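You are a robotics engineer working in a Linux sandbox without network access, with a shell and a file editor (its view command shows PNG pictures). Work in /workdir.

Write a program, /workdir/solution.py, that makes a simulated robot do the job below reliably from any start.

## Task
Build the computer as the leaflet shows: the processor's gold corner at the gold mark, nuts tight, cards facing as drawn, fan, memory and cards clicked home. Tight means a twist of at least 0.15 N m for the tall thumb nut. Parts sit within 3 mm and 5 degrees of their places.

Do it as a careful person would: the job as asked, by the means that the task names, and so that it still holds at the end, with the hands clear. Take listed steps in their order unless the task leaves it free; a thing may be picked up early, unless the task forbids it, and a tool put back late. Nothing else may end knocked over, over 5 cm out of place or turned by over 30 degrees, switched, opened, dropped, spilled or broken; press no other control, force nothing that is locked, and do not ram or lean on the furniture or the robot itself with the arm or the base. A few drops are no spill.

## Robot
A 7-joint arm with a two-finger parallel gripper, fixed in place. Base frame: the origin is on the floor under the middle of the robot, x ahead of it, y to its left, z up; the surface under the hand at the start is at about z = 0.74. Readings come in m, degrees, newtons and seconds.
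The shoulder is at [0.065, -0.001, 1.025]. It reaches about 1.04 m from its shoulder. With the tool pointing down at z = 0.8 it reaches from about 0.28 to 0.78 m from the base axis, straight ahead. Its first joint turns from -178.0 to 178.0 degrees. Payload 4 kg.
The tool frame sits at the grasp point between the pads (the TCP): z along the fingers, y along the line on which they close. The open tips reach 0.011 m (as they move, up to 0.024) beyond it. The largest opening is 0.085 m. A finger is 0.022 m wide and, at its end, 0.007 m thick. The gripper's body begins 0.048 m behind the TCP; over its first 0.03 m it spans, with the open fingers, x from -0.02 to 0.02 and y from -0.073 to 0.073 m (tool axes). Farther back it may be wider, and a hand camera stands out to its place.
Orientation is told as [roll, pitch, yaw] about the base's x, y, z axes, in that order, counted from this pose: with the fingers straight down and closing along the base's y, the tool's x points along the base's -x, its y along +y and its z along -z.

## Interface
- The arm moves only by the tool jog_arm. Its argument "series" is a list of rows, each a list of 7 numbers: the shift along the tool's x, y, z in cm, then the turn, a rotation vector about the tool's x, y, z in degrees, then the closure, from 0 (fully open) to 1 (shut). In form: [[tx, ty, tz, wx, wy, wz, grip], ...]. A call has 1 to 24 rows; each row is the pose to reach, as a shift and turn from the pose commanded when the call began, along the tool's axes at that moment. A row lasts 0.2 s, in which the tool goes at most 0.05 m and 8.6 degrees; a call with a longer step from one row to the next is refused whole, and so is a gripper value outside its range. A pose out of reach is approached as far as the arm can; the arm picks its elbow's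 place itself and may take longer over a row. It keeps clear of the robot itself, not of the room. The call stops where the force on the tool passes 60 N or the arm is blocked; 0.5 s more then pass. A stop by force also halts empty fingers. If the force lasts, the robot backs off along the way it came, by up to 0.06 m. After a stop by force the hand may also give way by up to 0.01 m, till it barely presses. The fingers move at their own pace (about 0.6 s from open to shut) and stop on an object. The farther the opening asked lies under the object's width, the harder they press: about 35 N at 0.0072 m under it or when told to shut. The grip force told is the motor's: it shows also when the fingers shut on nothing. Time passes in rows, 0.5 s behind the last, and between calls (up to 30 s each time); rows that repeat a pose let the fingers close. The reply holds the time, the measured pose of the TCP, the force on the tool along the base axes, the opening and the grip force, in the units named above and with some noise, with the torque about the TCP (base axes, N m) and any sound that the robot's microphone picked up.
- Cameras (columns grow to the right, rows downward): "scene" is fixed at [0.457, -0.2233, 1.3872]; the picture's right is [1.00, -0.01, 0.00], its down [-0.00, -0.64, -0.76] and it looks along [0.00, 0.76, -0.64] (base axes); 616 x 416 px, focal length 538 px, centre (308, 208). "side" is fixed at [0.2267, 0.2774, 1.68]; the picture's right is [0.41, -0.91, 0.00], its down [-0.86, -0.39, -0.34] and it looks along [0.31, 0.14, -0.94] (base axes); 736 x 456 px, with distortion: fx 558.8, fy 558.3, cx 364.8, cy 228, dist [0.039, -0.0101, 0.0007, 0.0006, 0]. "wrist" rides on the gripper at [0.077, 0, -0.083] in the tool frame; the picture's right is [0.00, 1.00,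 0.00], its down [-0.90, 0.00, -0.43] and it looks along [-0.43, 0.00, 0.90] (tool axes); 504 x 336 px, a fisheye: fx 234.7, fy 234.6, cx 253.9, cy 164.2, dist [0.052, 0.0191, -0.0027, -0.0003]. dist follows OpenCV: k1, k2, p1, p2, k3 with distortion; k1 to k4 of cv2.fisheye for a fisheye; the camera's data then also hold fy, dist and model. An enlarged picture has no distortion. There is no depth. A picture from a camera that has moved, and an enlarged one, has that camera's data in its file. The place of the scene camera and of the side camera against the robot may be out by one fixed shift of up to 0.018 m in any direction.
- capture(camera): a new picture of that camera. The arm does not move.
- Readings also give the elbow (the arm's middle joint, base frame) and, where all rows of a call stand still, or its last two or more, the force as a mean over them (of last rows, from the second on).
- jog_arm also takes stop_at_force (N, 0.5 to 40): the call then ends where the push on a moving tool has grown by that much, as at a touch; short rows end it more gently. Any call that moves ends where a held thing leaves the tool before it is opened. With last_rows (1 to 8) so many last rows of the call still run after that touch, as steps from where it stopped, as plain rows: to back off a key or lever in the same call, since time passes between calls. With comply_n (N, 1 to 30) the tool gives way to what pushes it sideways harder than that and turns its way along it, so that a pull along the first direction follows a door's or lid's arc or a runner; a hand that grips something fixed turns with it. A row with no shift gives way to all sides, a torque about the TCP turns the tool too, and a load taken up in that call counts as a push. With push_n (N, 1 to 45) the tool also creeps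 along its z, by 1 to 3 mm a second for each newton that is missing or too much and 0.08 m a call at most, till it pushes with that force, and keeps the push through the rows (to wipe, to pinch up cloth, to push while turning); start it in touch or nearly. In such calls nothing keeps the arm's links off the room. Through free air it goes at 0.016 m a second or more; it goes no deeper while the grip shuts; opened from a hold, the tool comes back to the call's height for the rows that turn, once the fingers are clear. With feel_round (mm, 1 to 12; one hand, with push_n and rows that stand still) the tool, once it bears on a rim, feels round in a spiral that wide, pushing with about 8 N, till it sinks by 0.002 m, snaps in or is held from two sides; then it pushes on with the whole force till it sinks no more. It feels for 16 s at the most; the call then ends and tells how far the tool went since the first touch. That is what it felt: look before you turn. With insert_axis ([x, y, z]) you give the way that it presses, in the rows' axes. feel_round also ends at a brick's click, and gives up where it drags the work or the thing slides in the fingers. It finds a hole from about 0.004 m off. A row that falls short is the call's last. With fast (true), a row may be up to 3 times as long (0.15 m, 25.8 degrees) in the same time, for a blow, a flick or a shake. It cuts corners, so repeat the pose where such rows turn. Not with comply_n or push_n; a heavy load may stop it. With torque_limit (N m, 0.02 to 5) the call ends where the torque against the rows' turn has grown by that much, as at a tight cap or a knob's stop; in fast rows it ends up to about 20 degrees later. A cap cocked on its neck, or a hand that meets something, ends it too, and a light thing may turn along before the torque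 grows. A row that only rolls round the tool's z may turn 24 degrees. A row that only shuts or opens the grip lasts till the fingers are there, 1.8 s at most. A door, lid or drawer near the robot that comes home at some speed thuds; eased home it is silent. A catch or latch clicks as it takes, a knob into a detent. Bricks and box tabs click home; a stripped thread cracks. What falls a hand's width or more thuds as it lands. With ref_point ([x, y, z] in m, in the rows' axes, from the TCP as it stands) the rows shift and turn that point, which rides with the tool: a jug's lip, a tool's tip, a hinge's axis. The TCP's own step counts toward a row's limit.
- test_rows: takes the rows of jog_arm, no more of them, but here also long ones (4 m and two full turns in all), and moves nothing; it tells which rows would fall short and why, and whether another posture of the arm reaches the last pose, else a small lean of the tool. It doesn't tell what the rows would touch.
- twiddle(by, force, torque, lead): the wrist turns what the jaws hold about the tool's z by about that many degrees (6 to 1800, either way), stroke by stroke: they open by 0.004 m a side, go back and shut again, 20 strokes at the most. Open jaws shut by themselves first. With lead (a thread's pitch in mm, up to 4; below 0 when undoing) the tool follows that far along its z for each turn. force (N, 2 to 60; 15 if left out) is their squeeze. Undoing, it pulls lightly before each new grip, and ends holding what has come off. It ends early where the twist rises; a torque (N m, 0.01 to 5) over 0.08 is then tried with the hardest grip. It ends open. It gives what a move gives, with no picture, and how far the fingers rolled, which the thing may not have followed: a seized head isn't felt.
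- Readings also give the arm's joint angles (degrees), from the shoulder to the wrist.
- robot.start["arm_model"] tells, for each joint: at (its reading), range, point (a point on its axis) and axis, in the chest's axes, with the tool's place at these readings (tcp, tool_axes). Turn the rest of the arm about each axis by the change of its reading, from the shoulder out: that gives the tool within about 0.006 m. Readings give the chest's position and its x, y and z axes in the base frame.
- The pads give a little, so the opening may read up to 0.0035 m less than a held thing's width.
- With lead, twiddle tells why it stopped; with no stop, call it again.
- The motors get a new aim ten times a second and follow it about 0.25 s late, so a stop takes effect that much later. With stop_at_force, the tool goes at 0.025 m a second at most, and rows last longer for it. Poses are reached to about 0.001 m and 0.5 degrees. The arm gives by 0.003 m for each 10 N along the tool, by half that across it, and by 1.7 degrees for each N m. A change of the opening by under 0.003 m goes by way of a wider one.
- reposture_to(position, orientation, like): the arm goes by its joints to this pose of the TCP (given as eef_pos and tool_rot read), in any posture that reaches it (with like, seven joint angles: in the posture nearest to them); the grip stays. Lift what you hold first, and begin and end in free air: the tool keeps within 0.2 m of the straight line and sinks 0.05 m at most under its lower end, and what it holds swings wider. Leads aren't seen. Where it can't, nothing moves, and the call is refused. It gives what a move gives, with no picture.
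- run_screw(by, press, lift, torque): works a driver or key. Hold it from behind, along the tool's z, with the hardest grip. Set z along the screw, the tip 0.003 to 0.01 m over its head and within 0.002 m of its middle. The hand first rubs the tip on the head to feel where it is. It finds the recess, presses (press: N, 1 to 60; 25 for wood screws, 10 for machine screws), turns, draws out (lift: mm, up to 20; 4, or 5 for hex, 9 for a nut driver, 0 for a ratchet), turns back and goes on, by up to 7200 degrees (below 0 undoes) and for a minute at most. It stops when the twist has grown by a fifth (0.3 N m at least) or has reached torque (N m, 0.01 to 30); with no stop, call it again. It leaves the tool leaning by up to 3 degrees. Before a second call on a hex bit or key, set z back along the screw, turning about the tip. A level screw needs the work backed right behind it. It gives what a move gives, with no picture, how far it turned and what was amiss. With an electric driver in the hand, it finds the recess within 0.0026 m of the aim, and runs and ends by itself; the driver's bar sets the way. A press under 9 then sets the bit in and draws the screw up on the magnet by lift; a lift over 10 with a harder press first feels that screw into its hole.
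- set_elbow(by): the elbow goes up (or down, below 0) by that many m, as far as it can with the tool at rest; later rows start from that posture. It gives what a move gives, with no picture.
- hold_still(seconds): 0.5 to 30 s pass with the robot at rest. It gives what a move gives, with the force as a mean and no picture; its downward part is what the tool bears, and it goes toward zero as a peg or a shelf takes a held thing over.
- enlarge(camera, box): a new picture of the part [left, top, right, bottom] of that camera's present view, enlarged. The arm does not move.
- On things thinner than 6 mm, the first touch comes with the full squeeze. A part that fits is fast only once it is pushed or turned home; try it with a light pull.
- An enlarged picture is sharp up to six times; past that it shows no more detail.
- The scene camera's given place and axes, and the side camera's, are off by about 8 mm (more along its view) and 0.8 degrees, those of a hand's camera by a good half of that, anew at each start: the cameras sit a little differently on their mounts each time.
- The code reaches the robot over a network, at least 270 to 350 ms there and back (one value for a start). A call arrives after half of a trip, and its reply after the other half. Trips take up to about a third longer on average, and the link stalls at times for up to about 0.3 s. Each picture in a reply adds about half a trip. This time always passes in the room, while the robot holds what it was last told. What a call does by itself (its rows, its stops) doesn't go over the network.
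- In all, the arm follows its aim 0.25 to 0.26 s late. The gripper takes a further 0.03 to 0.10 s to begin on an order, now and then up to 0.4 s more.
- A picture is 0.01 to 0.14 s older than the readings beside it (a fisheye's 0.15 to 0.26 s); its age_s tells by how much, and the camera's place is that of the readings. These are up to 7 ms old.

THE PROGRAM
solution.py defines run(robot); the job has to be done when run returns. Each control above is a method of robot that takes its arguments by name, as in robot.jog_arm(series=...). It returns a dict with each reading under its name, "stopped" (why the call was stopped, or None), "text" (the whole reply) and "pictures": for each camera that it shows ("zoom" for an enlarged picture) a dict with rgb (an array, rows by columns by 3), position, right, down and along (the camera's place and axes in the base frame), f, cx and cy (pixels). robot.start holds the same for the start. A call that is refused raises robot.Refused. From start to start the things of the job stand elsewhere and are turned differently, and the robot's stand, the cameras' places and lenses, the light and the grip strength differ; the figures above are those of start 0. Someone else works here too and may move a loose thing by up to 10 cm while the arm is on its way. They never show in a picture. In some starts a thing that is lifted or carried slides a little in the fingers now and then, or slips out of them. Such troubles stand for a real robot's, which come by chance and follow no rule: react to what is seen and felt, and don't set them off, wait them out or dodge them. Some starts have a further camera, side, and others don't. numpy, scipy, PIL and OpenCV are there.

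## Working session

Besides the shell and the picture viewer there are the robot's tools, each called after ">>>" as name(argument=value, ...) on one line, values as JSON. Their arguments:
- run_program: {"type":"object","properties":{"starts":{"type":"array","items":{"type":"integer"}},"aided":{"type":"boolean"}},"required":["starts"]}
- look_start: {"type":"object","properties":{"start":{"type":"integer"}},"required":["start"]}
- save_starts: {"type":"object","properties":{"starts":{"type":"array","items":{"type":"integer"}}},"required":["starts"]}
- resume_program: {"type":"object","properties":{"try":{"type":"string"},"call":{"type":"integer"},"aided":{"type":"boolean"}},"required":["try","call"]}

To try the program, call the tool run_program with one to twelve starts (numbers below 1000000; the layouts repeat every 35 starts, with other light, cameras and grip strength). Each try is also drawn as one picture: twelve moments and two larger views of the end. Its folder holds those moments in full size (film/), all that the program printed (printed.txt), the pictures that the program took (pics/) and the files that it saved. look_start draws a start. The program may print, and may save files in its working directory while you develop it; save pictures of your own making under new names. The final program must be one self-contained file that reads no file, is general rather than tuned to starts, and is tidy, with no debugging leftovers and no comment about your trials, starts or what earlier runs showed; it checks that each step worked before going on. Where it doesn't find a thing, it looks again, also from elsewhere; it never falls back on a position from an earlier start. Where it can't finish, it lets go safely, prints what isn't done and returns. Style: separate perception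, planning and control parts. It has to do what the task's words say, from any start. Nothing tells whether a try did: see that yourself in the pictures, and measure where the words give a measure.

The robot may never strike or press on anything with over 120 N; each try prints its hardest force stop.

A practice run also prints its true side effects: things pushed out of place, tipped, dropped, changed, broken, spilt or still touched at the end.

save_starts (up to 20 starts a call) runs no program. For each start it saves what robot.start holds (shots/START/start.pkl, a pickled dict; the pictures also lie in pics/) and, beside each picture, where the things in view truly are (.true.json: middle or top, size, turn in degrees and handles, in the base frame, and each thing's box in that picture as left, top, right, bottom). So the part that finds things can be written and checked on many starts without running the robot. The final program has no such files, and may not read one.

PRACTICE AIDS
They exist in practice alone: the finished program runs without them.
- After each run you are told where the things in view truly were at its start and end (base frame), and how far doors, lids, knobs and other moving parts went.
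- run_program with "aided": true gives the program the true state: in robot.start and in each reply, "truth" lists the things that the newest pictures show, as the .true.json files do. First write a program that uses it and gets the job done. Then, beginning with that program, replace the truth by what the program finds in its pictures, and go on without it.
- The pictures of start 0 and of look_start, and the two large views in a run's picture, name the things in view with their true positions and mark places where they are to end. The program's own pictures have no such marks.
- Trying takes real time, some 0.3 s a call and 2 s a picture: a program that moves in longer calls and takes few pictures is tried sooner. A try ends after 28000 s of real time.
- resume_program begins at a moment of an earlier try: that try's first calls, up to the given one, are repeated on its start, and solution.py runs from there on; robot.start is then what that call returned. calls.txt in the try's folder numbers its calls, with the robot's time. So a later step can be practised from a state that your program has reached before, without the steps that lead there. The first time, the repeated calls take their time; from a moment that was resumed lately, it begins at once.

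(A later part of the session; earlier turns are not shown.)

```bash
cd /workdir && f(){ grep -v "ease\|true off\|\] board" runs/028_start$1/log.txt | cut -c1-135; }; echo ---156; f 156 | sed -n '/== proc/,/== heat/p' | awk '/tap/{n++; if(n>7&&n%4)next} !/tap/{n=0} {print}'; f 156 | sed -n '/thumb nut/,$p' | awk '/slipped/&&!d{f=1;d=1} f{print; if(++n>34)exit}'; for s in 151 164 169 166 167 145 147 163 140 143 173 156; do echo $s $(grep " grip " runs/028_start$s/log.txt | head -1 | sed 's/.*\] \([0-9.]* [0-9.]*\) \[.*/\1/') $(grep -c pressed runs/028_start$s/log.txt); done
```

```text
---156
[47 95s] == processor
[53 137s] measure processor 0.84 [-0.1  0.  -0.1] 0.16 9.91
[53 137s] plan 1 lean 0.00 0.00 to [-0. 32.] 0.00 area 65.00
[56 146s] hover [-0. -0.  0.] 0.78 0.42
[58 151s] grip [ 0.3 -0.2 -0.4  0.4 -0.  -0.1] [ 0.2 -0.3 -0.6  0.4 -0.  -0.1] 37.70 22.80 [-0.  -0.3  0.1]
[61 158s]   stopped jog_arm stopped in row 10: the held thing left the tool; the commanded pose is now the measured one
[61 158s] SETBACK the part slipped out of the fingers
[68 175s] seek processor [-27.2 -35.5] 0.67 0.00
[74 187s] measure processor 0.79 [ 0.  -0.1 -0.4] 0.31 24.11
[74 187s] plan 1 lean 0.31 0.00 to [-0. 32.] 0.00 area 65.00
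[77 197s] hover [-0.1 -0.1  0. ] 0.69 0.51
[79 202s] grip [ 0.7 -0.6  0.7 -0.   0.1 -0.1] [ 0.6 -0.5  0.5  0.4 -0.1 -0.1] 37.50 22.20 [0.  0.  0.1]
[84 209s]   in hand proces [ 0.7  0.4 -0.6] tilt 0 0.16
[86 216s] tap [0 0] [-0.  -0.2  1.9  0.2  0.1  0.1] [-0.6  0.6  1.3]
[89 224s] tap [1.4 0. ] [ 0.9  0.1  1.7 -0.3  0.  -0.4] [-0.3  0.4  0. ]
[92 230s] tap [0.7 1.2] [1.2 1.1 1.5 0.1 0.1 0.1] [0.5 0.5 0.9]
[95 237s] tap [-0.7  1.2] [-0.4  1.7  2.1 -0.3 -0.   0.1] [-0.3 -1.1  0.5]
[98 243s] tap [-1.4  0. ] [-1.4  0.1  1.5  0.1  0.1 -0.4] [-0.5 -0.8  0.1]
[101 250s] tap [-0.7 -1.2] [-1.  -2.   1.7 -0.3 -0.   0.1] [-0.2 -0.5  0.3]
[104 257s] tap [ 0.7 -1.2] [ 0.5 -0.9  1.8  0.1  0.1  0.1] [ 0.9  0.7 -0.2]
[107 264s] tap [2.7 0. ] [ 3.3 -0.5  1.8 -0.3 -0.1  0.1] [-1.2  0.5  0. ]
[119 292s] tap [-0.4 -2.7] [ 0.1 -2.1  1.9 -0.2 -0.2 -0.4] [0.7 0.7 1.5]
[131 318s] tap [-2.6  0.8] [-3.1  1.4  2.4  0.  -0.1 -0.2] [ 0.7  0.4 -0.3]
[138 334s] SETBACK the processor does not go into its place
[144 349s] tap [0 0] [ 0.1 -0.2 -0.   0.1  0.1 -0. ] [-0.3 -1.1 -0.2]
[159 381s] measure processor 0.79 [ 0.3 -0.2  0.2] 0.30 24.29
[159 381s] plan 1 lean 5.29 5.00 to [-0.  31.9] 0.00 area 70.50
[162 390s] hover [0.1 0.5 0. ] 0.78 0.61
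[164 395s] grip [ 0.5  0.6  0.7 -0.1  0.1  0. ] [ 0.7  0.7  0.3 -0.1  0.1  0. ] 37.60 22.70 [ 0.1  0.3 -0.1]
[169 402s]   in hand proces [ 0.9  0.2 -0.5] tilt 0 0.35
[171 409s] tap [0 0] [-0.2 -0.2  2.6  0.  -0.2  0.1] [-0.3 -0.8  1.5]
[174 415s] tap [1.4 0. ] [ 1.3 -0.2  2.5 -0.2  0.2 -0.4] [-0.2  1.1  0. ]
[177 422s] tap [0.7 1.2] [ 1.   1.8  2.6  0.  -0.2  0.1] [-0.3 -1.1  0.9]
[180 428s] tap [-0.7  1.2] [-0.6  1.4  2.5  0.2  0.   0.1] [-0.2  0.6  0.1]
[183 434s] tap [-1.4  0. ] [-1.5 -0.3  2.6  0.1  0.4  0. ] [0.2 0.8 0.3]
[186 440s] tap [-0.7 -1.2] [-0.9 -0.3  2.5 -0.2 -0.2  0.1] [-0.1 -0.2  0.4]
[189 446s] tap [ 0.7 -1.2] [ 0.6 -1.8  2.4 -0.2 -0.2  0.1] [-0.2  0.1  0.8]
[192 453s] tap [2.7 0. ] [ 2.6 -0.1  2.5  0.1  0.2 -0.2] [-1.5  0.5  0.1]
[204 480s] tap [-0.4 -2.7] [-1.2 -2.4  2.6  0.2  0.3 -0.1] [ 0.2 -1.2  0.8]
[216 507s] tap [-2.6  0.8] [-2.2  0.6  2.5 -0.2  0.1 -0.1] [-0.1  0.1  1.1]
[223 522s] SETBACK the processor does not go into its place
[229 536s] tap [0 0] [-0.2  0.1  0.2  0.1  0.2 -0. ] [-0.7  1.1  0.4]
[238 557s] measure processor 0.79 [ 0.4 -0.2 -0.5] 0.24 24.03
[238 557s] plan 1 lean 0.24 0.00 to [-0.1 32.3] 0.00 area 65.00
[241 566s] hover [-0.2  0.   0. ] 0.67 0.74
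[243 571s] grip [ 0.4 -0.   0.6 -0.  -0.1  0.1] [ 0.6 -0.   0.3 -0.  -0.1  0.1] 37.30 23.10 [ 0.  -0.2 -0.2]
[248 578s]   in hand proces [ 0.5  0.3 -1. ] tilt 0 0.20
[250 585s] tap [0 0] [-0.   0.8  1.6  0.2  0.1  0.2] [ 0.1 -0.2 -0.1]
[253 592s] tap [1.4 0. ] [ 1.2 -0.6  1.9 -0.3  0.  -0.3] [-0.5 -0.6 -0.9]
[256 599s] tap [0.7 1.2] [0.7 0.7 1.4 0.2 0.1 0.2] [-1.2  0.8  0.2]
[265 618s] confirm processor [ 0.5  0.4 -0.3] 0.31 0.87
[265 618s] == heat sink
[61 158s] SETBACK the part slipped out of the fingers
[68 175s] seek processor [-27.2 -35.5] 0.67 0.00
[74 187s] measure processor 0.79 [ 0.  -0.1 -0.4] 0.31 24.11
[74 187s] plan 1 lean 0.31 0.00 to [-0. 32.] 0.00 area 65.00
[77 197s] hover [-0.1 -0.1  0. ] 0.69 0.51
[79 202s] grip [ 0.7 -0.6  0.7 -0.   0.1 -0.1] [ 0.6 -0.5  0.5  0.4 -0.1 -0.1] 37.50 22.20 [0.  0.  0.1]
[84 209s]   in hand proces [ 0.7  0.4 -0.6] tilt 0 0.16
[86 216s] tap [0 0] [-0.  -0.2  1.9  0.2  0.1  0.1] [-0.6  0.6  1.3]
[89 224s] tap [1.4 0. ] [ 0.9  0.1  1.7 -0.3  0.  -0.4] [-0.3  0.4  0. ]
[92 230s] tap [0.7 1.2] [1.2 1.1 1.5 0.1 0.1 0.1] [0.5 0.5 0.9]
[95 237s] tap [-0.7  1.2] [-0.4  1.7  2.1 -0.3 -0.   0.1] [-0.3 -1.1  0.5]
[98 243s] tap [-1.4  0. ] [-1.4  0.1  1.5  0.1  0.1 -0.4] [-0.5 -0.8  0.1]
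[101 250s] tap [-0.7 -1.2] [-1.  -2.   1.7 -0.3 -0.   0.1] [-0.2 -0.5  0.3]
[104 257s] tap [ 0.7 -1.2] [ 0.5 -0.9  1.8  0.1  0.1  0.1] [ 0.9  0.7 -0.2]
[107 264s] tap [2.7 0. ] [ 3.3 -0.5  1.8 -0.3 -0.1  0.1] [-1.2  0.5  0. ]
[110 271s] tap [1.1 2.5] [ 0.7  3.   1.9  0.3 -0.3 -0.4] [-0.4 -0.5  1.4]
[113 277s] tap [-1.8  2. ] [-1.6  0.9  1.5 -0.3 -0.1  0.1] [ 0.8 -1.   0.6]
[116 284s] tap [-2.6 -0.8] [-2.4 -0.5  2.1  0.   0.4  0.1] [1.  0.  0.4]
[119 292s] tap [-0.4 -2.7] [ 0.1 -2.1  1.9 -0.2 -0.2 -0.4] [0.7 0.7 1.5]
[122 298s] tap [ 2.3 -1.5] [ 2.1 -1.6  2.2  0.3  0.   0.1] [-0.2  0.2  0.1]
[125 305s] tap [2.3 1.5] [ 1.9  1.6  2.2 -0.4  0.2  0.1] [-1.1 -0.7  1.8]
[128 311s] tap [-0.4  2.7] [-0.4  3.   2.1 -0.2 -0.2  0.1] [ 0.2 -0.4  0.3]
[131 318s] tap [-2.6  0.8] [-3.1  1.4  2.4  0.  -0.1 -0.2] [ 0.7  0.4 -0.3]
[134 325s] tap [-1.8 -2. ] [-1.2 -1.9  1.5  0.  -0.1 -0.2] [ 0.6 -0.5  0. ]
[137 332s] tap [ 1.1 -2.5] [ 1.  -2.6  2.2  0.  -0.1  0.3] [0.5 0.6 0.1]
[138 334s] SETBACK the processor does not go into its place
[144 349s] tap [0 0] [ 0.1 -0.2 -0.   0.1  0.1 -0. ] [-0.3 -1.1 -0.2]
[159 381s] measure processor 0.79 [ 0.3 -0.2  0.2] 0.30 24.29
[159 381s] plan 1 lean 5.29 5.00 to [-0.  31.9] 0.00 area 70.50
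[162 390s] hover [0.1 0.5 0. ] 0.78 0.61
[164 395s] grip [ 0.5  0.6  0.7 -0.1  0.1  0. ] [ 0.7  0.7  0.3 -0.1  0.1  0. ] 37.60 22.70 [ 0.1  0.3 -0.1]
[169 402s]   in hand proces [ 0.9  0.2 -0.5] tilt 0 0.35
[171 409s] tap [0 0] [-0.2 -0.2  2.6  0.  -0.2  0.1] [-0.3 -0.8  1.5]
[174 415s] tap [1.4 0. ] [ 1.3 -0.2  2.5 -0.2  0.2 -0.4] [-0.2  1.1  0. ]
[177 422s] tap [0.7 1.2] [ 1.   1.8  2.6  0.  -0.2  0.1] [-0.3 -1.1  0.9]
151 37.70 42.60 8
164 37.50 37.80 9
169 37.40 42.50 9
166 37.50 36.10 9
167 37.60 34.80 9
145 37.40 38.80 9
147 37.70 42.90 9
163 37.60 23.70 16
140 37.50 30.80 9
143 37.30 23.60 26
173 37.60 32.00 44
156 37.70 22.80 17
```

```bash
cd /workdir; wc -l src/*.py dev/hooks.py build.py; cat build.py; cat src/a_geometry.py src/b_kit.py
```

```text
  205 src/a_geometry.py
  179 src/b_kit.py
  161 src/c_fit.py
   84 src/d1_board.py
  188 src/d2_parts.py
  268 src/e2_grips.py
  100 src/e_plan.py
  108 src/f_arm.py
  434 src/g_job.py
   47 dev/hooks.py
    7 build.py
 1781 total
import glob,sys
dev='dev' in sys.argv; out=''
for f in sorted(glob.glob('/workdir/src/*.py')):
    s=open(f).read(); out+=('\n' if out else '')+s.split('#>>\n')[-1]
if dev: out+=''.join(open(f).read() for f in ['/workdir/dev/hooks.py',*sys.argv[2:]])
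else: out=''.join(l for l in out.splitlines(True) if not l.rstrip().endswith('#dev'))
open('/workdir/solution.py','w').write(out); compile(out,'solution.py','exec'); print(len(out.splitlines()),'lines')
"""Builds the computer that the leaflet shows.

Lengths are in mm and angles in degrees. Poses are 4 x 4 matrices in the
robot's base frame. The file has five parts: geometry, the kit's shapes,
perception, planning and control; the job itself is at the end.
"""
import re
from contextlib import suppress
from copy import copy
from dataclasses import dataclass, replace
from functools import cache, cached_property, lru_cache, partial
from itertools import chain, islice, product

import cv2
import numpy as np
from scipy.optimize import least_squares
from scipy.spatial.transform import Rotation


class Setback(Exception):
    """A step did not work as expected; it may be tried again."""


# ---------------------------------------------------------------- geometry

UP = np.array([0., 0., 1.])
norm = np.linalg.norm


def unit(v):
    return v / (norm(v, axis=-1, keepdims=True) + 1e-12)


def wrap(angle, period=360):
    return (angle + period / 2) % period - period / 2


def frame(place=(0, 0, 0), axes=np.eye(3)):
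    pose = np.zeros((*np.shape(place)[:-1], 4, 4))
    pose[..., :3, :3], pose[..., :3, 3], pose[..., 3, 3] = axes, place, 1
    return pose


def shift(x=0., y=0., z=0.):
    return frame((x, y, z))


def nudge(step):
    """The pose of a shift and a rotation vector, or the poses of many; the inverse of gap."""
    step = np.asarray(step, float)
    return frame(step[..., :3], Rotation.from_rotvec(step[..., 3:6], degrees=True).as_matrix())


def turn(axis, angle):
    return nudge(np.multiply.outer(angle, np.eye(6)[3 + 'xyz'.index(axis)]))


def inv(pose):
    return frame(-pose[:3, :3].T @ pose[:3, 3], pose[:3, :3].T)


def apply(pose, points):
    """The points as the pose places them, or as each of many poses does."""
    place = pose[:, None, :3, 3] if pose.ndim > 2 else pose[:3, 3]
    return np.asarray(points, float) @ pose[..., :3, :3].swapaxes(-1, -2) + place


def about(pivot, motion):
    """The motion, made about this point instead of the origin."""
    return shift(*pivot) @ motion @ shift(*-np.asarray(pivot))


def gap(a, b):
    """Shift and rotation vector from pose a to pose b, in the axes of a."""
    d = inv(a) @ b
    return np.r_[d[:3, 3], Rotation.from_matrix(d[:3, :3]).as_rotvec(degrees=True)]


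def raised(pose, height):
    return shift(z=height) @ pose


def yaw_of(pose):
    return np.degrees(np.arctan2(pose[1, 0], pose[0, 0]))


def tilt_of(pose):
    return np.degrees(np.arccos(np.clip(pose[2, 2], -1, 1)))


def lattice(low, high, step):
    """Points that fill the box between two corners, at most a step apart."""
    axes = [np.linspace(a, b, int(np.ceil((b - a) / step)) + 1) for a, b in zip(low, high)]
    return np.stack(np.meshgrid(*axes), -1).reshape(-1, len(axes))


class Solid:
    """A convex prism along z, with the edges and the paint that a camera can make out.

    edges names them: t(op), b(ottom), s(ides). The sides of a smooth solid show only
    as its outline; rounding is the radius of the edges. A flat one is a mere marking.
    """

    def __init__(self, outline, z0, z1, paint=None, edges='tbs', smooth=False, rounding=0., flat=False):
        here = np.array(outline, float)
        count, there = len(here), np.roll(here, -1, 0)
        way = unit(there - here)
        side, up = np.c_[way[:, 1], -way[:, 0], np.zeros(count)], np.tile(UP, (count, 1))
        low, high = np.c_[here, np.full(count, z0)], np.c_[here, np.full(count, z1)]
        kinds = {'t': (high, np.roll(high, -1, 0), up, side, True),
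                 'b': (low, np.roll(low, -1, 0), -up, side, True),
                 's': (low, high, side, np.roll(side, 1, 0), not smooth)}
        self.edges = [(*kinds[k][:4], np.full(count, kinds[k][4]), np.full(count, rounding * kinds[k][4]))
                      for k in edges]
        self.normals = np.r_[side, [UP, -UP]]
        self.levels = np.r_[(side * low).sum(1), z1, -z0]
        self.corners, self.paint, self.flat = np.r_[low, high], paint, flat

    def entry(self, eyes, rays, grown=0.):
        """After how many of its lengths each ray enters the solid; infinite if it misses."""
        room = self.levels + grown - eyes @ self.normals.T
        rate = rays @ self.normals.T
        reach = room / np.where(rate == 0, 1e-12, rate)
        enter, leave = np.where(rate < 0, reach, 0).max(-1), np.where(rate >= 0, reach, np.inf).min(-1)
        return np.where(enter < leave, enter, np.inf)

    def distance(self, points):
        """A lower bound of the distance to each point; negative inside."""
        return (points @ self.normals.T - self.levels).max(-1)

    @cached_property
    def skin(self):
        """Points all over the solid's bounding box."""
        low, high = self.corners.min(0), self.corners.max(0)
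        points = lattice(low, high, max(3, (high - low).max() / 20))
        return points[((points == low) | (points == high)).any(1)]


def box(x0, x1, y0, y1, z0, z1, paint=None, **options):
    x0, x1, y0, y1 = *sorted((x0, x1)), *sorted((y0, y1))
    return Solid([(x0, y0), (x1, y0), (x1, y1), (x0, y1)], z0, z1, paint, **options)


def slab(x, y, length, width, z0, z1, paint=None, **options):
    return box(x - length / 2, x + length / 2, y - width / 2, y + width / 2, z0, z1, paint, **options)


def cylinder(x, y, radius, z0, z1, paint=None, facets=32, **options):
    a = np.arange(facets) * 2 * np.pi / facets
    return Solid(np.c_[x + radius * np.cos(a), y + radius * np.sin(a)], z0, z1, paint, smooth=True, **options)


def ring(x, y, radius, z, facets=24):
    return cylinder(x, y, radius, z - .1, z, facets=facets, edges='t', flat=True)


class Shape:
    """Solids together, with their edges cut into sample points."""

    def __init__(self, solids, step=1.):
        self.solids, self.step = solids, step
        self.bodies = [solid for solid in solids if not solid.flat]
        self.corners = np.concatenate([solid.corners for solid in self.bodies])
        self.size = np.ptp(self.corners, axis=0)
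        self.middle = self.corners.min(0) + self.size / 2
        self.radius = norm(self.corners - self.middle, axis=1).max()

    @cached_property
    def skin(self):
        return np.concatenate([solid.skin for solid in self.bodies])

    @cached_property
    def edges(self):
        """For each edge point: its place and direction, its two faces, whether it is sharp, and its rounding."""
        start, end, *rest = (np.concatenate(column) for column in zip(*(e for s in self.solids for e in s.edges)))
        counts = np.maximum(1, norm(end - start, axis=1) // self.step).astype(int)
        edge = np.repeat(np.arange(len(counts)), counts)
        share = np.concatenate([(np.arange(n) + .5) / n for n in counts])
        return start[edge] + (end - start)[edge] * share[:, None], unit(end - start)[edge], *(r[edge] for r in rest)

    def seen_from(self, eye):
        """The edge points that show from there, their directions, and how much each counts."""
        points, ways, face1, face2, sharp, rounding = self.edges
        sight = eye - points
        front1, front2 = (face1 * sight).sum(1) > 0, (face2 * sight).sum(1) > 0
        shown = (front1 != front2) | (front1 & front2 & sharp)
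        for solid in self.bodies:
            shown[shown] = solid.entry(eye, -sight[shown], -.05) > 1
        outline, corner = (front1 != front2)[shown], (face1 + face2)[shown]
        broadside = np.cross(ways[shown], unit(sight[shown]))
        across = unit(broadside) * np.sign((broadside * corner).sum(1))[:, None]
        bulge = np.where(outline[:, None], across, unit(corner)) - corner
        return (points[shown] + rounding[shown, None] * bulge, ways[shown],
                np.where(outline, 1, .6) * norm(broadside, axis=1))


@dataclass(eq=False)
class Thing:
    """A shape somewhere."""
    shape: Shape
    pose: np.ndarray

    @property
    def middle(self):
        return apply(self.pose, self.shape.middle)
from a_geometry import *
#>>

# --------------------------------------------------------- the kit's shapes
# The board's frame lies under its middle, x along the card slots and y towards the socket.
# A part's frame lies in the middle of its top (the heat sink's: of its plate), a card's front is -y.

@dataclass(frozen=True)
class Paint:
    """A colour as ranges of hue, saturation and value, and how much an area of it tells."""
    hue: tuple = (0, 360)
    saturation: tuple = (0, 1)
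    value: tuple = (.1, 1)
    worth: float = 1.


GOLD, MARK = Paint((30, 75), (.22, 1), (.25, 1), 3), Paint((36, 62), (.45, 1), worth=3)
WHITE = Paint(saturation=(0, .25), value=(.45, 1))
DARK = Paint(value=(0, .33), saturation=(0, .5))
COPPER, ORANGE = Paint((5, 29), (.42, 1), worth=.5), Paint((5, 33), (.55, 1))

CORNERS = ((-1, -1), (1, -1), (1, 1), (-1, 1))
TABLE_TOP, BOARD_TOP, SLOT_TOP, STUD_TOP, HOLDER_TOP, PEDESTAL_TOP = -11., 18.2, 24.5, 37., 6.5, 10.
SOCKET = shift(0, 32)
STUDS = [SOCKET @ shift(36 * i, 36 * j) for i, j in CORNERS]
SLOTS = {  # colour: (x, y, length in x, length in y) of each slot, and its red, green and blue
    'white': ([(x, 32, 7.85, 70.4) for x in (-66, -90, 66, 90)], (190, 185, 165)),
    'red': ([(-40, -38, 76.3, 7.85)], (150, 25, 35)),
    'yellow': ([(-62, -72, 32.4, 7.85)], (170, 135, 30)),
    'blue': ([(66, -38, 24.3, 7.85)], (30, 70, 140)),
    'purple': ([(66, -72, 28.3, 7.85)], (80, 40, 120))}
SOCKETS = Shape([slab(0, 32, 46.7, 46.7, BOARD_TOP, 22.9, edges='t'),
                 *(slab(*slot, BOARD_TOP, SLOT_TOP, edges='t') for slots, _ in SLOTS.values() for slot in slots)], 2.)
BOARD = Shape([*SOCKETS.solids, slab(0, 0, 199.6, 175.6, 16.6, BOARD_TOP, edges='t'),
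               slab(0, 0, 214.8, 189.8, 0, 10, edges='')], 2.)
FITTINGS = Shape([slab(0, 81, 46, 7, BOARD_TOP, 28),
                  *(cylinder(*stud[:2, 3], radius, BOARD_TOP, top, facets=8)
                    for stud in STUDS for radius, top in ((3, STUD_TOP), (6, 26.5)))])
MAT = Shape([box(-280, 268, -190, 115, TABLE_TOP, 0, edges='t')], 4.)
BENCH_AREA = np.array([(-480, -215), (380, 200)])
BEHIND_MAT = shift(0, 150, TABLE_TOP) @ turn('x', -17)  # room is left there for the leaflet, which leans back
LEAFLET = Shape([box(-250, 300, 0, 150, 0, 340)])


@dataclass(eq=False)
class Kind:
    """A kind of part."""
    name: str
    shape: Shape
    symmetry: float  # the least turn about z after which it is the same
    stand: Shape = None  # what it comes on, in its own frame
    contacts: Solid = None  # a card's tongue

    @property
    def height(self):
        return -self.shape.corners[:, 2].min()

    @property
    def perch(self):
        """How high its stand keeps it over the mat."""
        return -self.stand.corners[:, 2].min() - self.height if self.stand else 0.

    @cached_property
    def as_delivered(self):
        """A card with its holder; any other part by itself."""
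        return replace(self, shape=Shape(self.shape.solids + self.stand.solids)) if self.contacts else self

    @property
    def foot(self):
        """The middle of its lower end."""
        return np.array([self.contacts.corners[:, 0].mean() if self.contacts else 0, 0, -self.height])

    def misfit(self, place, pose):
        """The shift and the angle by which the part at this pose is off from the place."""
        off, middle = inv(place) @ pose, self.shape.middle
        yaw = wrap(yaw_of(off), self.symmetry) if self.symmetry else 0
        return apply(off, middle) - middle, np.hypot(tilt_of(off), yaw)


def card(name, paint, size, contacts, holder, fronts=(), marks=(), middle=0., rounding=0.):
    length, thickness, height = size
    tongue = slab(middle, 0, contacts, 1.6, -height - 5, -height, GOLD, edges='bs')
    solids = [slab(0, 0, length, thickness, -height, 0, paint, rounding=rounding), tongue,
              *(box(x0, x1, y, -thickness / 2, z0, z1, paint, rounding=r) for x0, x1, y, z0, z1, r in fronts),
              *(box(x0, x1, y - .1, y, z0, z1, mark, edges='', flat=True) for x0, x1, y, z0, z1, mark in marks)]
    return Kind(name, Shape(solids), 360 if marks or fronts else 180,
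                Shape([slab(middle, 0, *holder, -height - HOLDER_TOP, -height, DARK, rounding=.6)]), tongue)


PROCESSOR = Kind('processor', Shape([
    slab(0, 0, 37.4, 37.4, -6.1, 0, rounding=.5),
    Solid([(-15.9, -4.8), (-4.8, -15.9), (15.9, -15.9), (15.9, 15.9), (-15.9, 15.9)], 0, .1, WHITE, 't', flat=True),
    Solid([(-18.7, -18.7), (-2, -18.7), (-18.7, -2)], 0, .2, MARK, edges='', flat=True)]), 360,
    Shape([slab(0, 0, 20, 20, -6.1 - PEDESTAL_TOP, -6.1)]))
SINK = Kind('heat sink', Shape([slab(0, 0, 85.5, 85.5, -3, 0, COPPER), slab(0, 0, 49.6, 50, 0, 24, edges='t'),
                                *(ring(36 * i, 36 * j, 3.4, 0, 16) for i, j in CORNERS)], 1.5), 180)
NUT = Kind('thumb nut', Shape([cylinder(0, 0, 11.1, -11.8, 0), cylinder(0, 0, 4.9, -28, -11.8, edges='s'),
                               cylinder(0, 0, 6.1, -42.7, -28)]), 0, Shape([slab(0, 0, 4, 4, -42.7, -34.7)]))
FAN = Kind('fan', Shape([slab(0, 0, 50.1, 50.1, -15, 0, ORANGE, rounding=2.2), ring(0, 0, 22.9, 0, 48),
                         cylinder(0, 0, 22, 0, .1, DARK, edges='', flat=True)]), 90)
MEMORY = card('memory module', Paint((162, 208), (.5, 1)), (67.7, 6, 25.5), 63, (77.2, 14.3), rounding=.9)
BLUE = card('blue flash drive', Paint((213, 232), (.45, 1)), (28, 8, 38.1), 17, (41, 24.3),
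            marks=[(-10.2, 10.2, -4, -21.5, -5, WHITE)], rounding=.9)
RED = card('red graphics card', Paint((-45, 8), (.3, 1)), (109.7, 1.6, 52), 69, (93, 24.3),
           [(-45.9, 49.9, -11.8, -52, -2.2, 1.8)], [(x - 18, x + 18, -11.8, -43, -7, DARK) for x in (-25, 25)], -6)
PURPLE = card('purple radio card', Paint((238, 295), (.3, 1)), (29.8, 1.6, 32), 21, (45, 24.3),
              [(-8, 8, -4.8, -15, -3.1, .5), (-13, 13, -4.8, -32, -17.5, 0)], [(-8, 8, -4.8, -15, -3.1, None)])
YELLOW = card('yellow sound card', Paint((29, 58), (.5, 1)), (79.8, 1.6, 40), 25, (49, 24.3),
              [(-25.8, 33.2, -4.8, -21.7, -2.4, .3), (-34.5, 34.5, -6.8, -39.2, -26.7, 0)], middle=-12)


@dataclass(eq=False)
class Part:
    """A part where it was last seen; merit tells how well it matched."""
    kind: Kind
    pose: np.ndarray
    merit: float = 1.
    seated: bool = False
    handled: bool = False

    @property
    def shape(self):
        return self.kind.shape

    @property
    def middle(self):
        return apply(self.pose, self.shape.middle)


# The hand, in the tool's frame.
FLIP = frame(axes=np.diag([-1., 1., -1.]))
WIDEST = 85.3


def tip_depth(opening):
    """How far the finger tips reach beyond the tool's point."""
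    return np.interp(opening, [0, 8.6, 21, 34, 42, 51, 68, 85], [24.3, 24.6, 24.4, 23.5, 22.6, 20.9, 17.1, 11.1])


@cache
def hand_shape(opening):
    """The hand with its camera, which is the last solid."""
    tip, half = tip_depth(opening), opening / 2
    solids = [box(-38, 38, -45, 45, -260, -75), box(-20, 20, -73, 73, -80, -48)]
    for side in (-1, 1):
        solids += [box(-11, 11, side * half, side * (half + 7.5), tip - 38, tip),
                   box(-9, 9, side * half, side * (half + 13), tip - 38, tip - 6),
                   box(-15, 15, side * half, side * (half + 25), tip - 45, tip - 28),
                   box(-20, 20, side * (half - 8), side * (half / 2 + 46), -60, tip - 45)]
    return Shape([*solids, box(30, 97, -22, 22, -125, -70)])


class Relief:
    """How high the things stand over each mm of the bench, in the mat's frame."""
    CORNER, CELLS = np.array([-600, -400]), np.array([1200, 800])

    def __init__(self, mat, things, heights=np.full(CELLS[::-1], TABLE_TOP, 'f4')):
        self.mat, self.heights, self.spread = mat, heights.copy(), {}
        for thing in things:
            pose = inv(mat) @ thing.pose
            for solid in thing.shape.bodies:
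                cells = apply(pose, solid.corners)[:, :2] - self.CORNER
                low, high = (np.clip(c, 0, self.CELLS).astype(int) for c in (cells.min(0), cells.max(0) + 2))
                x, y = np.meshgrid(*map(np.arange, low + self.CORNER, high + self.CORNER))
                drop = solid.entry(apply(inv(pose), np.dstack([x, y, np.full(x.shape, 500)])), -pose[2, :3])
                patch = self.heights[low[1]:high[1], low[0]:high[0]]
                np.maximum(patch, 500 - drop, out=patch)

    def at(self, points, margin=0):
        """The greatest height within the margin of each point of the mat's frame."""
        if margin not in self.spread:
            self.spread[margin] = cv2.dilate(self.heights, np.ones((2 * margin + 1,) * 2, 'u1'))
        column, row = (np.clip(points[..., k] - self.CORNER[k] + .5, 0, self.CELLS[k] - 1).astype('i4') for k in (0, 1))
        return self.spread[margin].take(row * self.CELLS[0] + column)

    def room(self, poses, points, margin):
        """For each pose of a cloud of points, how far it could sink before it came down on something."""
        points = apply(inv(self.mat) @ poses, points)
        return (points[..., 2] - self.at(points, margin)).min(-1, initial=np.inf)
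```

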